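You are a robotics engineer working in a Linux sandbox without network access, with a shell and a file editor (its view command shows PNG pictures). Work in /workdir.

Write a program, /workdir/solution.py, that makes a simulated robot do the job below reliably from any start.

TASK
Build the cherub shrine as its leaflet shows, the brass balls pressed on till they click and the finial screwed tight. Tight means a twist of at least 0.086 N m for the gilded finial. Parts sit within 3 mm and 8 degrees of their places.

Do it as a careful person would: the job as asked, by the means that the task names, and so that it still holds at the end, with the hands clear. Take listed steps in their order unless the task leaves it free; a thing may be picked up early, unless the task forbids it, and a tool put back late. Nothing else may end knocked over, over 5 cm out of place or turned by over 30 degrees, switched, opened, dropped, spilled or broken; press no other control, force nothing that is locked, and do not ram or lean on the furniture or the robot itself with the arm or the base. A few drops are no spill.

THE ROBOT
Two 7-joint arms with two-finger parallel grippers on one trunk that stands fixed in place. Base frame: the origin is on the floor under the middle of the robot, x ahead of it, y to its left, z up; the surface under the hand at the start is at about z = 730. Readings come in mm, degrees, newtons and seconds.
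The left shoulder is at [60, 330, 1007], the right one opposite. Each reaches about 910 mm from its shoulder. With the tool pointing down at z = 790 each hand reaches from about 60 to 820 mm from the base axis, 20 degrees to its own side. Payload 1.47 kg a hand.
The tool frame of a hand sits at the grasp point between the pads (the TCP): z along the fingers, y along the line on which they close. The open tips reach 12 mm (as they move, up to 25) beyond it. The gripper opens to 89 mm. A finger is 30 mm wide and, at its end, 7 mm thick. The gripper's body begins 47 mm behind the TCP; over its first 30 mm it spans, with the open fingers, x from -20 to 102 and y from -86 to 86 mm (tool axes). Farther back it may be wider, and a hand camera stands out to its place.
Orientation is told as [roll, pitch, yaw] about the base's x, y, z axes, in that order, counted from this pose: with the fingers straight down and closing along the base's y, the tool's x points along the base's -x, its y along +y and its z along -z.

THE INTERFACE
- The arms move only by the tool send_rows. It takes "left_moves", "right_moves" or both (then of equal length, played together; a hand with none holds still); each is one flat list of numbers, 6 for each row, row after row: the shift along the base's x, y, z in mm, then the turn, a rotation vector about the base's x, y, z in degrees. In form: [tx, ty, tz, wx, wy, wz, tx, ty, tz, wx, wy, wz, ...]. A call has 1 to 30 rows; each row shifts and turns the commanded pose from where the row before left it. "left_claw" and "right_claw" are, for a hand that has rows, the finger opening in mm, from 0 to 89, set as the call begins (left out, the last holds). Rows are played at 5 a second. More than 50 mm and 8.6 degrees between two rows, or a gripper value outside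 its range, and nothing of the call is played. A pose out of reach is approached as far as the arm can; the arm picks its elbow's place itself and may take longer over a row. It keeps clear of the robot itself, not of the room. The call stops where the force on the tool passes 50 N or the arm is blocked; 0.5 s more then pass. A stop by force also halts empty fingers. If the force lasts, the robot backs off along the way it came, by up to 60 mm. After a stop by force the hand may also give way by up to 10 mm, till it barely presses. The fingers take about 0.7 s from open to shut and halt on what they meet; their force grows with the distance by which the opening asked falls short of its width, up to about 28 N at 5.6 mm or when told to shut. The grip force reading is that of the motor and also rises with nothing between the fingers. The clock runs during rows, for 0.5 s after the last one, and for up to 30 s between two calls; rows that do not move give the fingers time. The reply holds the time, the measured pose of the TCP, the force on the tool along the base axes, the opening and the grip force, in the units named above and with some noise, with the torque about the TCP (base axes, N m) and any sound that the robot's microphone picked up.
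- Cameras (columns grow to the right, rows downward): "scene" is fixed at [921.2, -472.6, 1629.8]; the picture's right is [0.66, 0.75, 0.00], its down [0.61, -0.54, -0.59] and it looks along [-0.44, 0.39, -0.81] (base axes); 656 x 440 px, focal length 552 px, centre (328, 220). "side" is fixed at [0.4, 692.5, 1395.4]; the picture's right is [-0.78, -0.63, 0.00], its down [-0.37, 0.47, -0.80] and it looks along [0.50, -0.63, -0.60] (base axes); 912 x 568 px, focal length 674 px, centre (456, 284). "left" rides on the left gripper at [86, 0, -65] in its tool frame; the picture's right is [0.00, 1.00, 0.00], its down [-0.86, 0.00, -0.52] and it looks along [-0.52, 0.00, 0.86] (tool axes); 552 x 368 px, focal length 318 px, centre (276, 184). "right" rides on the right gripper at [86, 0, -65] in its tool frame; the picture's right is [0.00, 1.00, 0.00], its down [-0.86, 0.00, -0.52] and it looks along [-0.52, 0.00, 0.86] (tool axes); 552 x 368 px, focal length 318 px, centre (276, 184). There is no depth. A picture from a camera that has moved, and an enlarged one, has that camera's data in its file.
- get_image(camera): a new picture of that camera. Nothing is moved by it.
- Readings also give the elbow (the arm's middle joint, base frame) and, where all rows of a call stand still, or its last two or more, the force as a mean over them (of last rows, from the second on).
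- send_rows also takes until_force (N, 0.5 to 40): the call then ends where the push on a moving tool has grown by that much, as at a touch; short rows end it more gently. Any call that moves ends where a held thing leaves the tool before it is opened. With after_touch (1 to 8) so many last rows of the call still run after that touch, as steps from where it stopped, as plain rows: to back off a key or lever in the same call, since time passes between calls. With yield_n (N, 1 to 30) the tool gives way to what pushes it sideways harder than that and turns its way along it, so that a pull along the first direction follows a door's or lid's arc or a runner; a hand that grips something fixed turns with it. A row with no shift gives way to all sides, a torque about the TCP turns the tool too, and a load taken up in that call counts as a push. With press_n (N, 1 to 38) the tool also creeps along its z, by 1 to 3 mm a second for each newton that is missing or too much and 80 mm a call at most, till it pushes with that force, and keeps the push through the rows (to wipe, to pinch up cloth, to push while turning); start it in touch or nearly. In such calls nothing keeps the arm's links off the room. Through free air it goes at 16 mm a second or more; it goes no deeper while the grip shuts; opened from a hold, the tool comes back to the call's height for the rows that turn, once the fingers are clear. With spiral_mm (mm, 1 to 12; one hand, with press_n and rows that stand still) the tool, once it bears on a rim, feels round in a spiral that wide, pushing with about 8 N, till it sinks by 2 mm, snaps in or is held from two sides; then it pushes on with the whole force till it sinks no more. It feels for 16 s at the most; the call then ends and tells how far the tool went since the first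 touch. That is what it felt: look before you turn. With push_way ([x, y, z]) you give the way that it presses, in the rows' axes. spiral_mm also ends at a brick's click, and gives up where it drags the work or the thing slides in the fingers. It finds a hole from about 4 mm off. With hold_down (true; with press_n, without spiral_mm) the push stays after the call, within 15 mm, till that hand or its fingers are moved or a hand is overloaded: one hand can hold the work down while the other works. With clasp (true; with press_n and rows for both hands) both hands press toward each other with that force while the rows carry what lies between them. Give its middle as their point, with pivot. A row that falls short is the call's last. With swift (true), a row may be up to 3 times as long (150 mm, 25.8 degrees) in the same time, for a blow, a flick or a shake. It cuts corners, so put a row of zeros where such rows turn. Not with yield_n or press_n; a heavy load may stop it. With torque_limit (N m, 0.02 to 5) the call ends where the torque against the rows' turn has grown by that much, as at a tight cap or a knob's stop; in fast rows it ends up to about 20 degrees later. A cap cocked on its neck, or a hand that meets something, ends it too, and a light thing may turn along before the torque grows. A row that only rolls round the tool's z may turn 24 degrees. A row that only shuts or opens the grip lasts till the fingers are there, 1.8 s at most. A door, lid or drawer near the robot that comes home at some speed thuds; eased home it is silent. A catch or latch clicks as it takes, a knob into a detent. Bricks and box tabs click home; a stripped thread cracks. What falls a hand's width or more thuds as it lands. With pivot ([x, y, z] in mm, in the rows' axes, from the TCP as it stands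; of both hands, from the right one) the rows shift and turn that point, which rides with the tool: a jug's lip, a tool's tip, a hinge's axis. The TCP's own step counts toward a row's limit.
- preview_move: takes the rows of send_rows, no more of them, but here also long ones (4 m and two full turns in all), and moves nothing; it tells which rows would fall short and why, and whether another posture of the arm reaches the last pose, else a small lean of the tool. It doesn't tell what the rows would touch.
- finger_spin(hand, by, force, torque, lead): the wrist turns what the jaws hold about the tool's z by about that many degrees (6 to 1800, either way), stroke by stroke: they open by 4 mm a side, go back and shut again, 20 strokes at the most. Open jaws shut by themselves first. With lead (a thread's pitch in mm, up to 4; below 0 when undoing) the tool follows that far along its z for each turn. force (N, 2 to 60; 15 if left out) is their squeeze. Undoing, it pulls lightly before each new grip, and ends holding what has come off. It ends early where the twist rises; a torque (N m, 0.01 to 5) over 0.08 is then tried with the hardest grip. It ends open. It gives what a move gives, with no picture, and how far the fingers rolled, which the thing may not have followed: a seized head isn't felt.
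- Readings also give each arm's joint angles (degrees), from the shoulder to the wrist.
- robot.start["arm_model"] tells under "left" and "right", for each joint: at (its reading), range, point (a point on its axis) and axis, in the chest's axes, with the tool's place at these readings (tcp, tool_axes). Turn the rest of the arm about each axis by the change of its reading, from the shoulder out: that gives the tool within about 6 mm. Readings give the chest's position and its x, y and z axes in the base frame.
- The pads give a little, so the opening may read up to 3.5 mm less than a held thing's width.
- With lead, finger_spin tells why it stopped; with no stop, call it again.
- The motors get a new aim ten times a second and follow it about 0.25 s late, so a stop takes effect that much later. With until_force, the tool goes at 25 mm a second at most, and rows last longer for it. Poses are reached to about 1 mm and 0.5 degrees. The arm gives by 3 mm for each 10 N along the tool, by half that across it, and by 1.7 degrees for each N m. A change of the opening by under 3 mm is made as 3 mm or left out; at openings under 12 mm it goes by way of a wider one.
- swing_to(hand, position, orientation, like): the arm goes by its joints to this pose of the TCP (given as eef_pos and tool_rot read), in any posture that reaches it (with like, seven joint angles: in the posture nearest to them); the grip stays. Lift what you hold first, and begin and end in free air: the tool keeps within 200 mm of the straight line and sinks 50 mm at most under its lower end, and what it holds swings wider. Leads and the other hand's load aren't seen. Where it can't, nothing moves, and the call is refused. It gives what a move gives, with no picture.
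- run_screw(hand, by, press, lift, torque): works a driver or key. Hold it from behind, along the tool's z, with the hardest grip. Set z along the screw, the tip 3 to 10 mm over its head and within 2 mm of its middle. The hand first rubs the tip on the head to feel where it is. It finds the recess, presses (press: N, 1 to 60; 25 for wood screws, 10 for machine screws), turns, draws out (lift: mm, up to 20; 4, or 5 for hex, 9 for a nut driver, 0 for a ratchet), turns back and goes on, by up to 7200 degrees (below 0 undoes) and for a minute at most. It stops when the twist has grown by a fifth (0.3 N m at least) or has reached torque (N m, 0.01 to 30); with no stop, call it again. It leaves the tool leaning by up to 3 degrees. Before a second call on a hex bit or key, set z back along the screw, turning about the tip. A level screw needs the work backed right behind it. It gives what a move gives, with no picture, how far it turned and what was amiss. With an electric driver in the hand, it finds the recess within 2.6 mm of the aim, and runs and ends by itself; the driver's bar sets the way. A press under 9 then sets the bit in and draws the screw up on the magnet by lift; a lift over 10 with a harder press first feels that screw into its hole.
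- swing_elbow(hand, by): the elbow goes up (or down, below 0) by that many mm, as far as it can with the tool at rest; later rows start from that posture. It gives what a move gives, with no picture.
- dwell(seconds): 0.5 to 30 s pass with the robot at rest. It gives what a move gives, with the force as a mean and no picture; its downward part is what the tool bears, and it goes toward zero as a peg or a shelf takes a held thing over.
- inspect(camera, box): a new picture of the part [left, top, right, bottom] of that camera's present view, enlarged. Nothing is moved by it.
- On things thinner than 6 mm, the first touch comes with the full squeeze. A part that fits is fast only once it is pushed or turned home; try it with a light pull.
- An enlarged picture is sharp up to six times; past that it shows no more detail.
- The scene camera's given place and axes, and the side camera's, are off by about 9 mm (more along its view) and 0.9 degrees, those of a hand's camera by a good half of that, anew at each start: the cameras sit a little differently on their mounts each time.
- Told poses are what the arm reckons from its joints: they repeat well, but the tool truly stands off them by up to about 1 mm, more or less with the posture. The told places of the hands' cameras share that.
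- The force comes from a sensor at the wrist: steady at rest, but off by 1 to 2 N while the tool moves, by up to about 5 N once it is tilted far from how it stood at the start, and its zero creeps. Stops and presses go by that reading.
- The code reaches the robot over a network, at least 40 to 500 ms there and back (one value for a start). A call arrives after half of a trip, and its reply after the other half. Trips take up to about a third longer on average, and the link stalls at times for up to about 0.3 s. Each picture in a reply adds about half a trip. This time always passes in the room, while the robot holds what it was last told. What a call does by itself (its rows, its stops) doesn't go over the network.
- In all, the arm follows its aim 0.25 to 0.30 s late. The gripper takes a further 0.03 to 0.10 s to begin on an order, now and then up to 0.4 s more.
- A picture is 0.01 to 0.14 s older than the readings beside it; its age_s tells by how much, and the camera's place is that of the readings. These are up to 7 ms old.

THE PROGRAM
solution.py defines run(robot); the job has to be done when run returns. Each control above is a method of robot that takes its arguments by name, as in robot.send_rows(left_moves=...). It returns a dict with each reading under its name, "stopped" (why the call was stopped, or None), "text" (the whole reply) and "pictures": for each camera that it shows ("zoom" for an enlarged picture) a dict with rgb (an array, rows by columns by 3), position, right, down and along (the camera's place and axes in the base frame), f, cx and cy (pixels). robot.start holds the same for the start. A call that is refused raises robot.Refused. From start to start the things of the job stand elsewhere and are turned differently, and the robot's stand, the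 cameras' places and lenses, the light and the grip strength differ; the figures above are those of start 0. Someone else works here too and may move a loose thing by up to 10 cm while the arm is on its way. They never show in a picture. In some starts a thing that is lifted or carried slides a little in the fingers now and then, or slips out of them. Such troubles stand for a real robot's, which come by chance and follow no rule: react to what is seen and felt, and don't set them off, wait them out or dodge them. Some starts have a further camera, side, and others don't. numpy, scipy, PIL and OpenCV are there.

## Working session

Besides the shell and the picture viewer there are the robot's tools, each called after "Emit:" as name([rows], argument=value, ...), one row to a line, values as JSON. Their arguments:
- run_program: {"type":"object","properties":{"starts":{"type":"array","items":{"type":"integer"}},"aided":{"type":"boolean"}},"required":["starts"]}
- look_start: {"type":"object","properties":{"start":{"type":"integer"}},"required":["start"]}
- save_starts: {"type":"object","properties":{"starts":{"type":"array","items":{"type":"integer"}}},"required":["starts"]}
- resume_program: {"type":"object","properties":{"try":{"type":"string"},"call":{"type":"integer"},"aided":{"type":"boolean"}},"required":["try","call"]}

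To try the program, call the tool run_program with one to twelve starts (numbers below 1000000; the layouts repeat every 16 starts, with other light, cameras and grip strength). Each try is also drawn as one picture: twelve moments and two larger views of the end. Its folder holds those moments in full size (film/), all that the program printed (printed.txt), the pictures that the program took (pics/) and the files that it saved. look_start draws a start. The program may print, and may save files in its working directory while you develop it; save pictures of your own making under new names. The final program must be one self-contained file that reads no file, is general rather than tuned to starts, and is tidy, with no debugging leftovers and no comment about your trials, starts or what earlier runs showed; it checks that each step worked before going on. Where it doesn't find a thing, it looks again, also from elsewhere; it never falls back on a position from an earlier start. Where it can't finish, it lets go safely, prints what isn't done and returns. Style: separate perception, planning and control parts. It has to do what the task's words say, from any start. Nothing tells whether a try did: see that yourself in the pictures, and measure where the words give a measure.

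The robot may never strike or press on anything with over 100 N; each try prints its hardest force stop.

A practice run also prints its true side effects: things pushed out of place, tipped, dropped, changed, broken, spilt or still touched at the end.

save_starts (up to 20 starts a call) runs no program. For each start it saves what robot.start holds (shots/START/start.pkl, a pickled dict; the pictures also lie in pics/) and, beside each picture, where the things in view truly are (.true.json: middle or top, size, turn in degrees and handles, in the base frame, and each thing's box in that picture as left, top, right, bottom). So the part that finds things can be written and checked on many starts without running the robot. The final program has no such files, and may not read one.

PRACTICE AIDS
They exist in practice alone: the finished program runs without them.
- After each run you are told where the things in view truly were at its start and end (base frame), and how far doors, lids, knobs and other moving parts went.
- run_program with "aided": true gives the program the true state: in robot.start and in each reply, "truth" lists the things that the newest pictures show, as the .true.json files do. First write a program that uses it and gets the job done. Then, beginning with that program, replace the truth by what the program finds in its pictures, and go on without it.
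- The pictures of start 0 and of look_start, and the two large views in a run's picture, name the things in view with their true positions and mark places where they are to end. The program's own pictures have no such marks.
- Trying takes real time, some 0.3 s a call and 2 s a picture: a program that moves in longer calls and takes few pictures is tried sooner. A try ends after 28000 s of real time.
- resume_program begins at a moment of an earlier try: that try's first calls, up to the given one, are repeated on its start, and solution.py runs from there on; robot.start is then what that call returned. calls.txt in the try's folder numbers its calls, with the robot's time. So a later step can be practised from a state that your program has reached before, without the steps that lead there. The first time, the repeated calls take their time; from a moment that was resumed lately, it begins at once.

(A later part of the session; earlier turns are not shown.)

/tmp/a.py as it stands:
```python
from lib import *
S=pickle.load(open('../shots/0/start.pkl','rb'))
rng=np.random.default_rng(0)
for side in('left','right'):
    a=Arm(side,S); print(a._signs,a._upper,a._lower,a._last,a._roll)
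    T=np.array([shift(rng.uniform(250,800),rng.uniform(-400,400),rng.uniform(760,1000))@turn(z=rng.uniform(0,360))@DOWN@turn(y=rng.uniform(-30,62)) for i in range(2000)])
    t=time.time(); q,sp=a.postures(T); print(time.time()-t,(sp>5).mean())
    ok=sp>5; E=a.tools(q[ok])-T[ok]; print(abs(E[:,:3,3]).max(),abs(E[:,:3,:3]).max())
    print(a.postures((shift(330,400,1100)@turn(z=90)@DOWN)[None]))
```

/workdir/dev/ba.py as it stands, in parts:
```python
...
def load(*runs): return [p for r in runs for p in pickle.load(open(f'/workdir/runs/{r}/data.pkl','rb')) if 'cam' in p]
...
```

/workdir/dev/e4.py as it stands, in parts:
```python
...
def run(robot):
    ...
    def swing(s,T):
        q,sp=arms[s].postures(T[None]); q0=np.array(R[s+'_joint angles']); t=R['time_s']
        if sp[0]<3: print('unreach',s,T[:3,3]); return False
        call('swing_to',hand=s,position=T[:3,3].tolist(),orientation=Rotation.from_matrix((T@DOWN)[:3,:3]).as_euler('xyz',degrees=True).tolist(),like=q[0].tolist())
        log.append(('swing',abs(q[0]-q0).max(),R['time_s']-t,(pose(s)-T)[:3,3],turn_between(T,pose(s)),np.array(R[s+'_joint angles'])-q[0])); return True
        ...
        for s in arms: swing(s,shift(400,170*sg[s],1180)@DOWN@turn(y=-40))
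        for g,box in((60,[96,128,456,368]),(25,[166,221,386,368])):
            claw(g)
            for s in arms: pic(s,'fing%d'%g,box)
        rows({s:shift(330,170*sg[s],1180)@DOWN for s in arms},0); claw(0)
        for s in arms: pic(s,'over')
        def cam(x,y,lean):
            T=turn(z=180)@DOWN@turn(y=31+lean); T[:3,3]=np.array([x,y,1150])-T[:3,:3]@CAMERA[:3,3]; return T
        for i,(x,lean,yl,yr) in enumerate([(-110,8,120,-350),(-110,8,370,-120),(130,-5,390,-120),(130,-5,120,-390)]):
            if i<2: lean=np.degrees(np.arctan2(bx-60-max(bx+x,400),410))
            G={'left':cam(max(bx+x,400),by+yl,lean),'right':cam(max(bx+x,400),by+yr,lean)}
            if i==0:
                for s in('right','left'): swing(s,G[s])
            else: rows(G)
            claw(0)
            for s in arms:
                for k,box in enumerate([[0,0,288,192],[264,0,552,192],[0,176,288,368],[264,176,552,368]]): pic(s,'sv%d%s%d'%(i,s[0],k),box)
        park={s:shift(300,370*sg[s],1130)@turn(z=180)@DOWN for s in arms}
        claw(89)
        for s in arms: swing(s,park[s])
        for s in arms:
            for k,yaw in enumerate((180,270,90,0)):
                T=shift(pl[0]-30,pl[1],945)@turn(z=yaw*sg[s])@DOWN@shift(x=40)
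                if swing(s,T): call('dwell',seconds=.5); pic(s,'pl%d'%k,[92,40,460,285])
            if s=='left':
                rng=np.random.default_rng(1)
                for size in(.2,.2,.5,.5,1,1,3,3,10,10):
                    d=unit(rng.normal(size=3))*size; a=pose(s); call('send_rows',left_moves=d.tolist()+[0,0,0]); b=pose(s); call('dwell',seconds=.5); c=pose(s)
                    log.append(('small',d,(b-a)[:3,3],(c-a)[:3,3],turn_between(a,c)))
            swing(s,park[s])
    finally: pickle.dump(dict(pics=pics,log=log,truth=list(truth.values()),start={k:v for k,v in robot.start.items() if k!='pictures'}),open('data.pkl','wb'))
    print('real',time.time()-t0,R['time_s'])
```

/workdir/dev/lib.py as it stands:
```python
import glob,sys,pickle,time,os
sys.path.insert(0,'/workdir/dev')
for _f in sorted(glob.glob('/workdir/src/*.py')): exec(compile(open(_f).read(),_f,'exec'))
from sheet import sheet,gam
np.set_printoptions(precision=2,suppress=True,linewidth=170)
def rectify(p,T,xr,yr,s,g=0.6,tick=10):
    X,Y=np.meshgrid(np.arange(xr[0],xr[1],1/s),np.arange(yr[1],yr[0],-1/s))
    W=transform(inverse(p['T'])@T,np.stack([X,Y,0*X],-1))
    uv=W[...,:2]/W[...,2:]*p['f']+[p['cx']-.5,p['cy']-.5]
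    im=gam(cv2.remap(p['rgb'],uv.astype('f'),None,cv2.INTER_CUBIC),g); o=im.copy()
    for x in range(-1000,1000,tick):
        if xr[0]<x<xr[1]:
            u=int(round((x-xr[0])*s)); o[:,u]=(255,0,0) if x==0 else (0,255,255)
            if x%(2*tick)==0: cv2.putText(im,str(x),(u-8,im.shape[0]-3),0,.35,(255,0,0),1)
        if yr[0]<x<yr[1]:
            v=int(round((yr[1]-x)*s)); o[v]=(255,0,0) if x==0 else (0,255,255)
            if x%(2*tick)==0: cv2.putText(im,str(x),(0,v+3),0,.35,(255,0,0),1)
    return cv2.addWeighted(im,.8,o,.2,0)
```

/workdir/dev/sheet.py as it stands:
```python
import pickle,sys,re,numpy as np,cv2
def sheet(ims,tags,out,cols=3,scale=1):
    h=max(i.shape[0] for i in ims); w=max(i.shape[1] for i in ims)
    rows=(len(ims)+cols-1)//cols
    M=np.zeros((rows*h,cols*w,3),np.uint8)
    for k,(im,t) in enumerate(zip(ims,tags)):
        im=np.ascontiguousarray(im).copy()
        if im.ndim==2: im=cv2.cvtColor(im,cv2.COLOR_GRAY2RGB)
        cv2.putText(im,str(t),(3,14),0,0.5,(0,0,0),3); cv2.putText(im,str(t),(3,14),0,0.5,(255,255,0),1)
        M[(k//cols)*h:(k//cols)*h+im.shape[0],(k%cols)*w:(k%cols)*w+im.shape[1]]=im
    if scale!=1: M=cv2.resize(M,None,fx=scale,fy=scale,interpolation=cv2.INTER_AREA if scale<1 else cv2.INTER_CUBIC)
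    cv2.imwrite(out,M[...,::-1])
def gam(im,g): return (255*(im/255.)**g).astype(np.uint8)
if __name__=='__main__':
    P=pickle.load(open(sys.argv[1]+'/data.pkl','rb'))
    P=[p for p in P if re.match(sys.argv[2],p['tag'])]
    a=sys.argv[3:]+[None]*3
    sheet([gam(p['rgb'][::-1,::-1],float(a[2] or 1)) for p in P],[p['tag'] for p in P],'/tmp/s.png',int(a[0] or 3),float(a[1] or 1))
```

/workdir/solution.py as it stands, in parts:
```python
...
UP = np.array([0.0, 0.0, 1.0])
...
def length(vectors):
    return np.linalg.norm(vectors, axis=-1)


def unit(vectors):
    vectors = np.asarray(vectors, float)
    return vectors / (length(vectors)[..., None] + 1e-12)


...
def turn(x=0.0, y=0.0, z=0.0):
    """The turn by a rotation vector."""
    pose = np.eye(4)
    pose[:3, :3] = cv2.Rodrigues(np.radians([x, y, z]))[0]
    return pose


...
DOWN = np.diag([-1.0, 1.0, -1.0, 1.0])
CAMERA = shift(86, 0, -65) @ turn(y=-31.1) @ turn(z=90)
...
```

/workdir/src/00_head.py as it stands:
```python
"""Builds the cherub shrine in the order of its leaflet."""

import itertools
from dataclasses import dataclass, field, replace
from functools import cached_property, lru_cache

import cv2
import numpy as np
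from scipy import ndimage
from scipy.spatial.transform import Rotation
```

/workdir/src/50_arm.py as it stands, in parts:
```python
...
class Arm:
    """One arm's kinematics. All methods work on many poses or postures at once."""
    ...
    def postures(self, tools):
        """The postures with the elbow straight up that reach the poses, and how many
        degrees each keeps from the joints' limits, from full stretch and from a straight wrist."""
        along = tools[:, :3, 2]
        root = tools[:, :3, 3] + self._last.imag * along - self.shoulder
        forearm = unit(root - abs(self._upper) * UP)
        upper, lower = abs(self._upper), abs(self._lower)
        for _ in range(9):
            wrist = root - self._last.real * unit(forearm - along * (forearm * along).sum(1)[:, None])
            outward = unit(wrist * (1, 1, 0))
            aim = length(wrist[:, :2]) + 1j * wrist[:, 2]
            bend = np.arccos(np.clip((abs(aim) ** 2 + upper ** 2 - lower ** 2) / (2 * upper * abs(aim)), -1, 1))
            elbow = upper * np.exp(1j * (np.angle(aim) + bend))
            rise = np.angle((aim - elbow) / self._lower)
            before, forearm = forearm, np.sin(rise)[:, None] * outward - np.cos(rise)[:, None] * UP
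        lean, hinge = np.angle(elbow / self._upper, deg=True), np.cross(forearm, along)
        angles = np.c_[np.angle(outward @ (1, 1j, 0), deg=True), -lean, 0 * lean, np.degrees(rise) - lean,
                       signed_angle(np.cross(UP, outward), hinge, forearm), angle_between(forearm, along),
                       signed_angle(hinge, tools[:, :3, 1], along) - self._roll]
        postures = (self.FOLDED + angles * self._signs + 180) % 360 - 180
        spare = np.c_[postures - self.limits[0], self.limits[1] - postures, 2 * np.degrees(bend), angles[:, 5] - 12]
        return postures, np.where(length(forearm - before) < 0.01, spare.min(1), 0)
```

Emit:
run_program(starts=[16,19,20,24], aided=true)

```text
start 16: the program ran to its end; ended at 93 s after 101 calls; force stops 0; side effects: none; picture: runs/006_start16/film.png
truly, at the start (base frame, mm): black plinth middle [530.0, -47.0, 777.0], turned -27.0 degrees; turned leg middle [350.0, -2.0, 757.0], turned -106.0 degrees; turned leg middle [401.0, 126.0, 757.0], turned 95.0 degrees; turned leg middle [485.0, 315.0, 757.0], turned 76.0 degrees; turned leg middle [287.0, 326.0, 740.0], turned 85.0 degrees; black deck middle [458.0, 214.0, 757.0], turned 164.0 degrees; gilded timer case middle [636.0, 278.0, 816.0], turned -100.0 degrees; cherub panel middle [608.0, -349.0, 807.0], turned -91.0 degrees; resin wing middle [603.0, -221.0, 775.0], turned -91.0 degrees; candle cup middle [565.0, -245.0, 753.0], turned 52.0 degrees; little candle middle [345.0, -230.0, 766.0], turned 93.0 degrees; resin wing middle [533.0, -220.0, 775.0], turned -91.0 degrees; candle cup middle [378.0, -85.0, 753.0], turned -155.0 degrees; little candle middle [519.0, -403.0, 766.0], turned 27.0 degrees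; halo cog middle [618.0, 161.0, 748.0], turned 108.0 degrees; oval medallion middle [531.0, -338.0, 764.0], turned -91.0 degrees
truly, at the end (base frame, mm): black plinth middle [530.0, -47.0, 777.0], turned -27.0 degrees; turned leg middle [350.0, -2.0, 757.0], turned -106.0 degrees; turned leg middle [401.0, 126.0, 757.0], turned 95.0 degrees; turned leg middle [485.0, 315.0, 757.0], turned 76.0 degrees; turned leg middle [287.0, 326.0, 740.0], turned 85.0 degrees; black deck middle [458.0, 214.0, 757.0], turned 164.0 degrees; gilded timer case middle [636.0, 278.0, 816.0], turned -100.0 degrees; cherub panel middle [608.0, -349.0, 807.0], turned -91.0 degrees; resin wing middle [603.0, -221.0, 775.0], turned -91.0 degrees; candle cup middle [565.0, -245.0, 753.0], turned 52.0 degrees; little candle middle [345.0, -230.0, 766.0], turned 93.0 degrees; resin wing middle [533.0, -220.0, 775.0], turned -91.0 degrees; candle cup middle [378.0, -85.0, 753.0], turned -155.0 degrees; little candle middle [519.0, -403.0, 766.0], turned 27.0 degrees; halo cog middle [618.0, 161.0, 748.0], turned 108.0 degrees; oval medallion middle [531.0, -338.0, 764.0], turned -91.0 degrees
unreach right [ 364.92947938 -399.         1048.06345806]
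real 90.16276264190674 93.4

start 19: the program ran to its end; ended at 94 s after 101 calls; force stops 0; side effects: none; picture: runs/006_start19/film.png
truly, at the start (base frame, mm): black plinth middle [575.0, 50.0, 777.0], turned -90.0 degrees; turned leg middle [400.0, 467.0, 740.0], turned 177.0 degrees; turned leg middle [404.0, 361.0, 757.0], turned -43.0 degrees; turned leg middle [346.0, 110.0, 740.0], turned 89.0 degrees; turned leg middle [376.0, 201.0, 757.0], turned 137.0 degrees; black deck middle [495.0, 417.0, 757.0], turned -88.0 degrees; gilded timer case middle [815.0, 352.0, 755.0], turned 79.0 degrees; cherub panel middle [667.0, -250.0, 807.0], turned -90.0 degrees; resin wing middle [660.0, -122.0, 775.0], turned -90.0 degrees; candle cup middle [481.0, -220.0, 753.0], turned -33.0 degrees; little candle middle [416.0, -200.0, 766.0], turned 165.0 degrees; resin wing middle [590.0, -122.0, 775.0], turned -90.0 degrees; candle cup middle [466.0, -349.0, 742.0], turned 28.0 degrees; little candle middle [647.0, -354.0, 737.0], turned -180.0 degrees; halo cog middle [376.0, 281.0, 748.0], turned -108.0 degrees; oval medallion middle [590.0, -240.0, 764.0], turned -90.0 degrees
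truly, at the end (base frame, mm): black plinth middle [575.0, 50.0, 777.0], turned -90.0 degrees; turned leg middle [400.0, 467.0, 740.0], turned 177.0 degrees; turned leg middle [404.0, 361.0, 757.0], turned -43.0 degrees; turned leg middle [346.0, 110.0, 740.0], turned 89.0 degrees; turned leg middle [376.0, 201.0, 757.0], turned 137.0 degrees; black deck middle [495.0, 417.0, 757.0], turned -88.0 degrees; gilded timer case middle [815.0, 352.0, 755.0], turned 79.0 degrees; cherub panel middle [667.0, -250.0, 807.0], turned -90.0 degrees; resin wing middle [660.0, -122.0, 775.0], turned -90.0 degrees; candle cup middle [481.0, -220.0, 753.0], turned -33.0 degrees; little candle middle [416.0, -200.0, 766.0], turned 165.0 degrees; resin wing middle [590.0, -122.0, 775.0], turned -90.0 degrees; candle cup middle [466.0, -349.0, 742.0], turned 28.0 degrees; little candle middle [647.0, -354.0, 737.0], turned -180.0 degrees; halo cog middle [376.0, 281.0, 748.0], turned -108.0 degrees; oval medallion middle [590.0, -240.0, 764.0], turned -90.0 degrees
unreach right [ 402.16355396 -300.         1045.85523406]
real 90.02514934539795 94.3

start 20: the program ran to its end; ended at 103 s after 102 calls; force stops 0; side effects: none; picture: runs/006_start20/film.png
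truly, at the start (base frame, mm): black plinth middle [620.0, -19.0, 777.0], turned -169.0 degrees; turned leg middle [656.0, 394.0, 741.0], turned 3.0 degrees; turned leg middle [443.0, 237.0, 740.0], turned 90.0 degrees; turned leg middle [601.0, 159.0, 757.0], turned -171.0 degrees; turned leg middle [477.0, 282.0, 757.0], turned 1.0 degrees; black deck middle [591.0, 299.0, 757.0], turned -8.0 degrees; gilded timer case middle [738.0, 199.0, 816.0], turned -1.0 degrees; cherub panel middle [767.0, -300.0, 807.0], turned -90.0 degrees; resin wing middle [760.0, -172.0, 775.0], turned -90.0 degrees; candle cup middle [798.0, -175.0, 753.0], turned -127.0 degrees; little candle middle [630.0, -206.0, 766.0], turned -23.0 degrees; resin wing middle [690.0, -172.0, 775.0], turned -90.0 degrees; candle cup middle [549.0, -411.0, 742.0], turned 100.0 degrees; little candle middle [510.0, -195.0, 766.0], turned 80.0 degrees; halo cog middle [790.0, 90.0, 748.0], turned 83.0 degrees; oval medallion middle [690.0, -290.0, 764.0], turned -90.0 degrees
truly, at the end (base frame, mm): black plinth middle [620.0, -19.0, 777.0], turned -169.0 degrees; turned leg middle [656.0, 394.0, 741.0], turned 3.0 degrees; turned leg middle [443.0, 237.0, 740.0], turned 90.0 degrees; turned leg middle [601.0, 159.0, 757.0], turned -171.0 degrees; turned leg middle [477.0, 282.0, 757.0], turned 1.0 degrees; black deck middle [591.0, 299.0, 757.0], turned -8.0 degrees; gilded timer case middle [738.0, 199.0, 816.0], turned -1.0 degrees; cherub panel middle [767.0, -300.0, 807.0], turned -90.0 degrees; resin wing middle [760.0, -172.0, 775.0], turned -90.0 degrees; candle cup middle [798.0, -175.0, 753.0], turned -127.0 degrees; little candle middle [630.0, -206.0, 766.0], turned -23.0 degrees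; resin wing middle [690.0, -172.0, 775.0], turned -90.0 degrees; candle cup middle [549.0, -411.0, 742.0], turned 100.0 degrees; little candle middle [510.0, -195.0, 766.0], turned 80.0 degrees; halo cog middle [790.0, 90.0, 748.0], turned 83.0 degrees; oval medallion middle [690.0, -290.0, 764.0], turned -90.0 degrees
real 99.48025059700012 103.2

start 24: the program ran to its end; ended at 142 s after 102 calls; force stops 0; side effects: none; picture: runs/006_start24/film.png
truly, at the start (base frame, mm): black plinth middle [472.0, 100.0, 777.0], turned -89.0 degrees; turned leg middle [313.0, 464.0, 757.0], turned 88.0 degrees; turned leg middle [368.0, 146.0, 757.0], turned -175.0 degrees; turned leg middle [274.0, 177.0, 757.0], turned 131.0 degrees; turned leg middle [281.0, 108.0, 757.0], turned 108.0 degrees; black deck middle [424.0, 324.0, 757.0], turned -89.0 degrees; gilded timer case middle [556.0, 434.0, 816.0], turned 31.0 degrees; cherub panel middle [567.0, -199.0, 807.0], turned -89.0 degrees; resin wing middle [559.0, -71.0, 775.0], turned -89.0 degrees; candle cup middle [337.0, -301.0, 741.0], turned 178.0 degrees; little candle middle [301.0, -35.0, 766.0], turned 171.0 degrees; resin wing middle [489.0, -72.0, 775.0], turned -89.0 degrees; candle cup middle [357.0, -92.0, 753.0], turned -6.0 degrees; little candle middle [333.0, -198.0, 766.0], turned 20.0 degrees; halo cog middle [508.0, 236.0, 748.0], turned -166.0 degrees; oval medallion middle [490.0, -190.0, 764.0], turned -89.0 degrees
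truly, at the end (base frame, mm): black plinth middle [472.0, 100.0, 777.0], turned -89.0 degrees; turned leg middle [313.0, 464.0, 757.0], turned 88.0 degrees; turned leg middle [368.0, 146.0, 757.0], turned -175.0 degrees; turned leg middle [274.0, 177.0, 757.0], turned 131.0 degrees; turned leg middle [281.0, 108.0, 757.0], turned 108.0 degrees; black deck middle [424.0, 324.0, 757.0], turned -89.0 degrees; gilded timer case middle [556.0, 434.0, 816.0], turned 31.0 degrees; cherub panel middle [567.0, -199.0, 807.0], turned -89.0 degrees; resin wing middle [559.0, -71.0, 775.0], turned -89.0 degrees; candle cup middle [337.0, -301.0, 741.0], turned 178.0 degrees; little candle middle [301.0, -35.0, 766.0], turned 171.0 degrees; resin wing middle [489.0, -72.0, 775.0], turned -89.0 degrees; candle cup middle [357.0, -92.0, 753.0], turned -6.0 degrees; little candle middle [333.0, -198.0, 766.0], turned 20.0 degrees; halo cog middle [508.0, 236.0, 748.0], turned -166.0 degrees; oval medallion middle [490.0, -190.0, 764.0], turned -89.0 degrees
real 133.79235744476318 142.0
```

```bash
cd /workdir/dev; python3 - <<'E'
from lib import *
for s in (16,24):
    D=pickle.load(open(f'../runs/006_start{s}/data.pkl','rb'))
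    for l in D['log']:
        if s==16 or l[0]=='small': print(*[np.round(x,2) if not isinstance(x,str) else x for x in l])
ims=[];tags=[]
for s in(16,19,20,24):
    P={p['tag']+p['cam'][0]:p for p in pickle.load(open(f'../runs/006_start{s}/data.pkl','rb'))['pics']}
    for k in('fing60l','fing25r','overl','overr'): ims.append(P[k]['rgb']); tags.append(f'{s} {k}')
    if s in(20,24):
      for k in('sv0l','sv1r','sv2l','sv3r'):
        t=[P[k+str(i)+k[-1]]['rgb'] for i in range(4)]
        ims.append(cv2.resize(np.vstack([np.hstack(t[:2]),np.hstack(t[2:])]),(552,368),interpolation=cv2.INTER_AREA)); tags.append(f'{s} {k}')
sheet(ims,tags,'/tmp/s.png',4,.8)
E
sed -n 1,22p ../runs/006_start24/calls.txt | cut -c1-100
```

```text
swing 25.17 1.3 [-0.7  0.1  0. ] [-0.   0.2  0.1] [ 0.74  0.03 -0.4  -0.18 -0.39  0.47  0.46]
swing 51.6 1.8 [0.1 0.1 0. ] [0.  0.1 0. ] [ 0.25  0.1  -0.2  -0.06 -0.14  0.14  0.11]
swing 213.83 5.1 [ 0.07 -0.3   0.04] [ 0.17 -0.07 -0.09] [-3.15 -0.06  2.7   0.18  1.66 -0.79 -1.33]
swing 84.39 2.4 [0.1 0.7 0.1] [ 0.1 -0.3  0.1] [ 0.39 -0.31 -0.2   0.2  -0.2  -0.19  0.31]
swing 53.41 1.9 [-0.2  0.1  0.1] [-0.1 -0.2  0.1] [ 0.52 -0.26 -0.2   0.16 -0.2  -0.21  0.19]
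swing 71.93 2.3 [-0.4  0.1  0. ] [-0.1  0.   0. ] [-0.62 -0.13  0.9   0.27 -0.4  -0.14  0.3 ]
swing 89.0 2.6 [-0.3  0.5 -0.4] [-0.  -0.2 -0.2] [ 1.78 -0.2  -2.    0.33  0.5  -0.33 -0.5 ]
swing 173.38 4.3 [ 0.2 -0.2 -0.2] [ 0.2  0.2 -0.1] [-0.84  0.29  1.1  -0.44 -0.6   0.45  0.38]
swing 90.54 2.7 [-0.4  0.3  0. ] [-0.2 -0.1 -0. ] [-3.97 -0.22  4.4   0.4  -1.3  -0.38  0.94]
small [0.07 0.17 0.07] [0.  0.1 0.1] [0.  0.1 0.1] [ 0.  -0.1 -0. ]
small [-0.16  0.11  0.05] [0. 0. 0.] [0. 0. 0.] [0. 0. 0.]
small [-0.31  0.33  0.21] [0. 0. 0.] [0. 0. 0.] [0. 0. 0.]
small [0.24 0.02 0.44] [0.5 0.9 1. ] [0.4 0.8 0.8] [-0.   0.1  0. ]
small [-0.82 -0.18 -0.54] [-1.6 -0.5  0. ] [-1.4 -0.4 -0.1] [0. 0. 0.]
small [ 0.9   0.06 -0.44] [ 1.1 -0.5 -1.2] [ 1.  -0.5 -1. ] [ 0.  -0.1 -0. ]
small [-2.85 -0.94  0.03] [-2.4 -0.5  0.3] [-2.3 -0.7  0.1] [-0.   0.1  0. ]
small [-0.5   2.34  1.82] [-1.1  2.8  2.3] [-1.2  2.6  2.1] [0. 0. 0.]
small [-8.19 -5.71 -0.53] [-7.6 -5.8 -1.2] [-7.4 -5.7 -1.1] [ 0.  -0.1 -0. ]
small [-8.11  4.1   4.17] [-8.5  3.9  3.9] [-8.   3.8  4.2] [0. 0. 0.]
swing 124.79 3.3 [-0.3  0.2  0. ] [-0.1 -0.1  0.3] [-0.41 -0.21  0.2   0.2   0.2  -0.09  0.11]
swing 61.0 2.1 [-0.3 -0.  -0.2] [-0.1 -0.   0.1] [-0.64 -0.    0.8   0.05 -0.4   0.05  0.22]
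swing 88.27 2.7 [-0.6 -0.1  0.2] [ 0.  -0.3  0.1] [ 2.27 -0.32 -2.3   0.5   0.2  -0.37 -0.37]
swing 172.17 4.2 [0.3 0.3 0.4] [ 0.  -0.1  0. ] [-1.5  -0.01  1.7  -0.   -0.6  -0.09  0.37]
swing 91.37 2.6 [-0.1  0.   0.2] [ 0.2 -0.2  0. ] [-3.9  -0.29  4.    0.28 -0.4  -0.39  0.17]
swing 134.91 3.5 [-0.2 -0.4  0.1] [-0.1 -0.1 -0.1] [ 0.42 -0.16 -0.3   0.06 -0.3  -0.11  0.29]
small [0.07 0.17 0.07] [0. 0. 0.] [0. 0. 0.] [0. 0. 0.]
small [-0.16  0.11  0.05] [0. 0. 0.] [0. 0. 0.] [0. 0. 0.]
small [-0.31  0.33  0.21] [-0.6  0.8  1.3] [-0.7  0.8  1.2] [0. 0. 0.]
small [0.24 0.02 0.44] [0. 0. 0.] [0. 0. 0.] [0. 0. 0.]
small [-0.82 -0.18 -0.54] [0. 0. 0.] [0. 0. 0.] [0. 0. 0.]
small [ 0.9   0.06 -0.44] [ 0.1  0.  -1.5] [ 0.1  0.  -1.4] [0. 0. 0.]
small [-2.85 -0.94  0.03] [-1.6 -1.4  0. ] [-1.5 -1.3  0. ] [0. 0. 0.]
small [-0.5   2.34  1.82] [-1.   2.8  2.2] [-1.   2.7  2.2] [0. 0. 0.]
small [-8.19 -5.71 -0.53] [-8.6 -5.4 -0.1] [-8.4 -5.4 -0.2] [0. 0. 0.]
small [-8.11  4.1   4.17] [-8.2  3.9  4. ] [-7.7  3.6  3.7] [0. 0. 0.]
1 1.6 s swing_to
2 3.4 s swing_to
3 5.0 s send_rows
4 5.4 s inspect
5 6.0 s inspect
6 8.0 s send_rows
7 8.5 s inspect
8 9.2 s inspect
9 11.7 s send_rows
10 13.0 s send_rows
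11 13.4 s get_image
12 14.2 s get_image
13 18.9 s swing_to
14 23.5 s swing_to
15 24.8 s send_rows
16 25.2 s inspect
17 26.0 s inspect
18 26.6 s inspect
19 27.2 s inspect
20 27.8 s inspect
21 28.4 s inspect
22 29.0 s inspect
```

View /tmp/s.png

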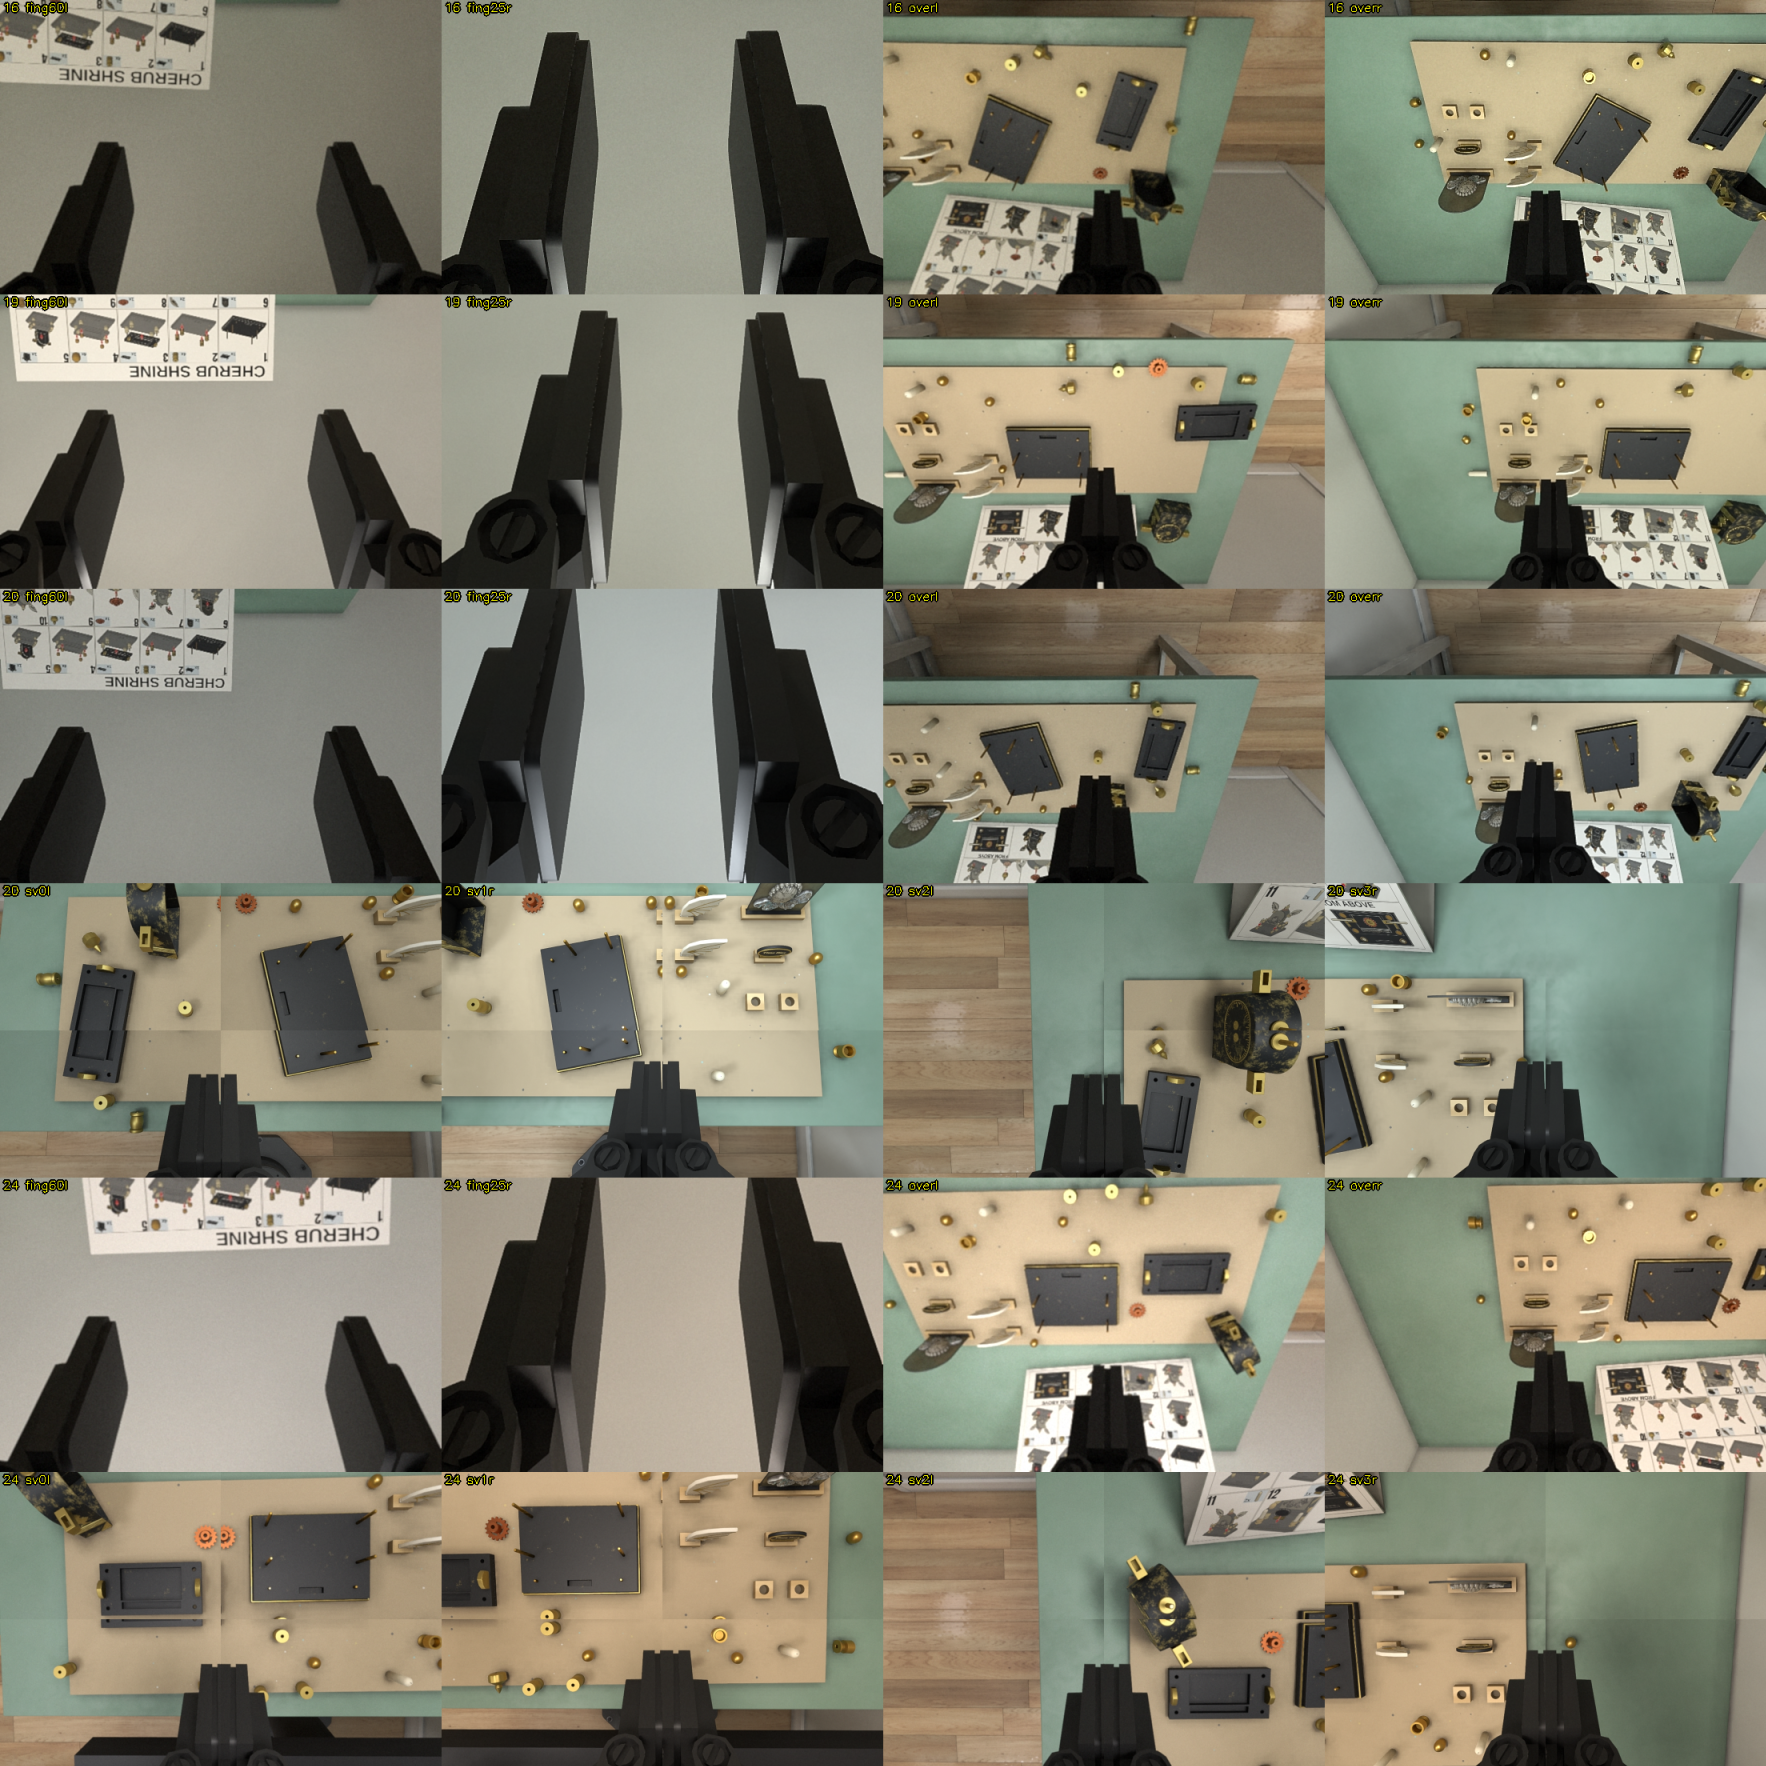

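```bash
cd /workdir; python3 - <<'E'
p='/workdir/src/50_arm.py'; s=open(p).read()
s=s.replace('''        forearm = unit(root - abs(self._upper) * UP)
        upper, lower = abs(self._upper), abs(self._lower)
        for _ in range(9):
            wrist = root - self._last.real * unit(forearm - along * (forearm * along).sum(1)[:, None])
''','''        upper, lower = abs(self._upper), abs(self._lower)
        forearm = guess = unit(root - upper * UP)
        for _ in range(12):
            guess = unit(guess + 1.5 * forearm)
            wrist = root - self._last.real * unit(guess - along * (guess * along).sum(1)[:, None])
''').replace("before, forearm = forearm, np.sin","forearm = np.sin").replace("length(forearm - before)","length(forearm - guess)")
open(p,'w').write(s)
p='/workdir/dev/e4.py'; s=open(p).read()
a=s.index("            if s=='left':"); b=s.index("            swing(s,park[s])\n    finally")
s=s[:a]+s[b:]
s=s.replace("(130,-5,390,-120),(130,-5,120,-390)","(130,-5,370,-120),(130,-5,120,-340)")
open(p,'w').write(s)
E
cat src/00_head.py src/10*.py src/20*.py src/50*.py dev/e4.py > solution.py; cd dev; python3 - < /tmp/a.py;  python3 - <<'E'
from lib import *
S=pickle.load(open('../shots/0/start.pkl','rb'))
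def cam(x,y,lean):
    T=turn(z=180)@DOWN@turn(y=31+lean); T[:3,3]=np.array([x,y,1150])-T[:3,:3]@CAMERA[:3,3]; return T
a=Arm('right',S)
print(a.postures(np.array([cam(400,y,l) for y in(-250,-330,-400) for l in(-3,3,8)]))[1])
E
```

```text
[-1.  1. -1. -1. -1.  1. -1.] (52.494008218447235+292.9544621657027j) (77.48915624800765-342.55588782120844j) (75.99005317641843-246.7257439494624j) 179.97009334889992
0.006521701812744141 0.5575
0.36461189894134804 0.0006225532351693221
(array([[ -14.56,  -38.12,    0.  ,  128.17,    0.  ,   89.94, -104.59]]), array([52.83]))
[ 1.  1.  1. -1.  1.  1.  1.] (52.457203938886664+293.0039102890348j) (77.47741295676332-342.5046066594707j) (76.02254113996162-246.80516286877275j) 179.9807241159481
0.006240367889404297 0.581
0.3333524716000795 0.0005722339530260731
(array([[ 69.72,  54.01,   0.  ,  22.9 ,   0.  , 103.09, 159.74]]), array([0.]))
[25.24 20.63 17.   23.18 18.27 14.32 24.75 20.08 16.37]
```

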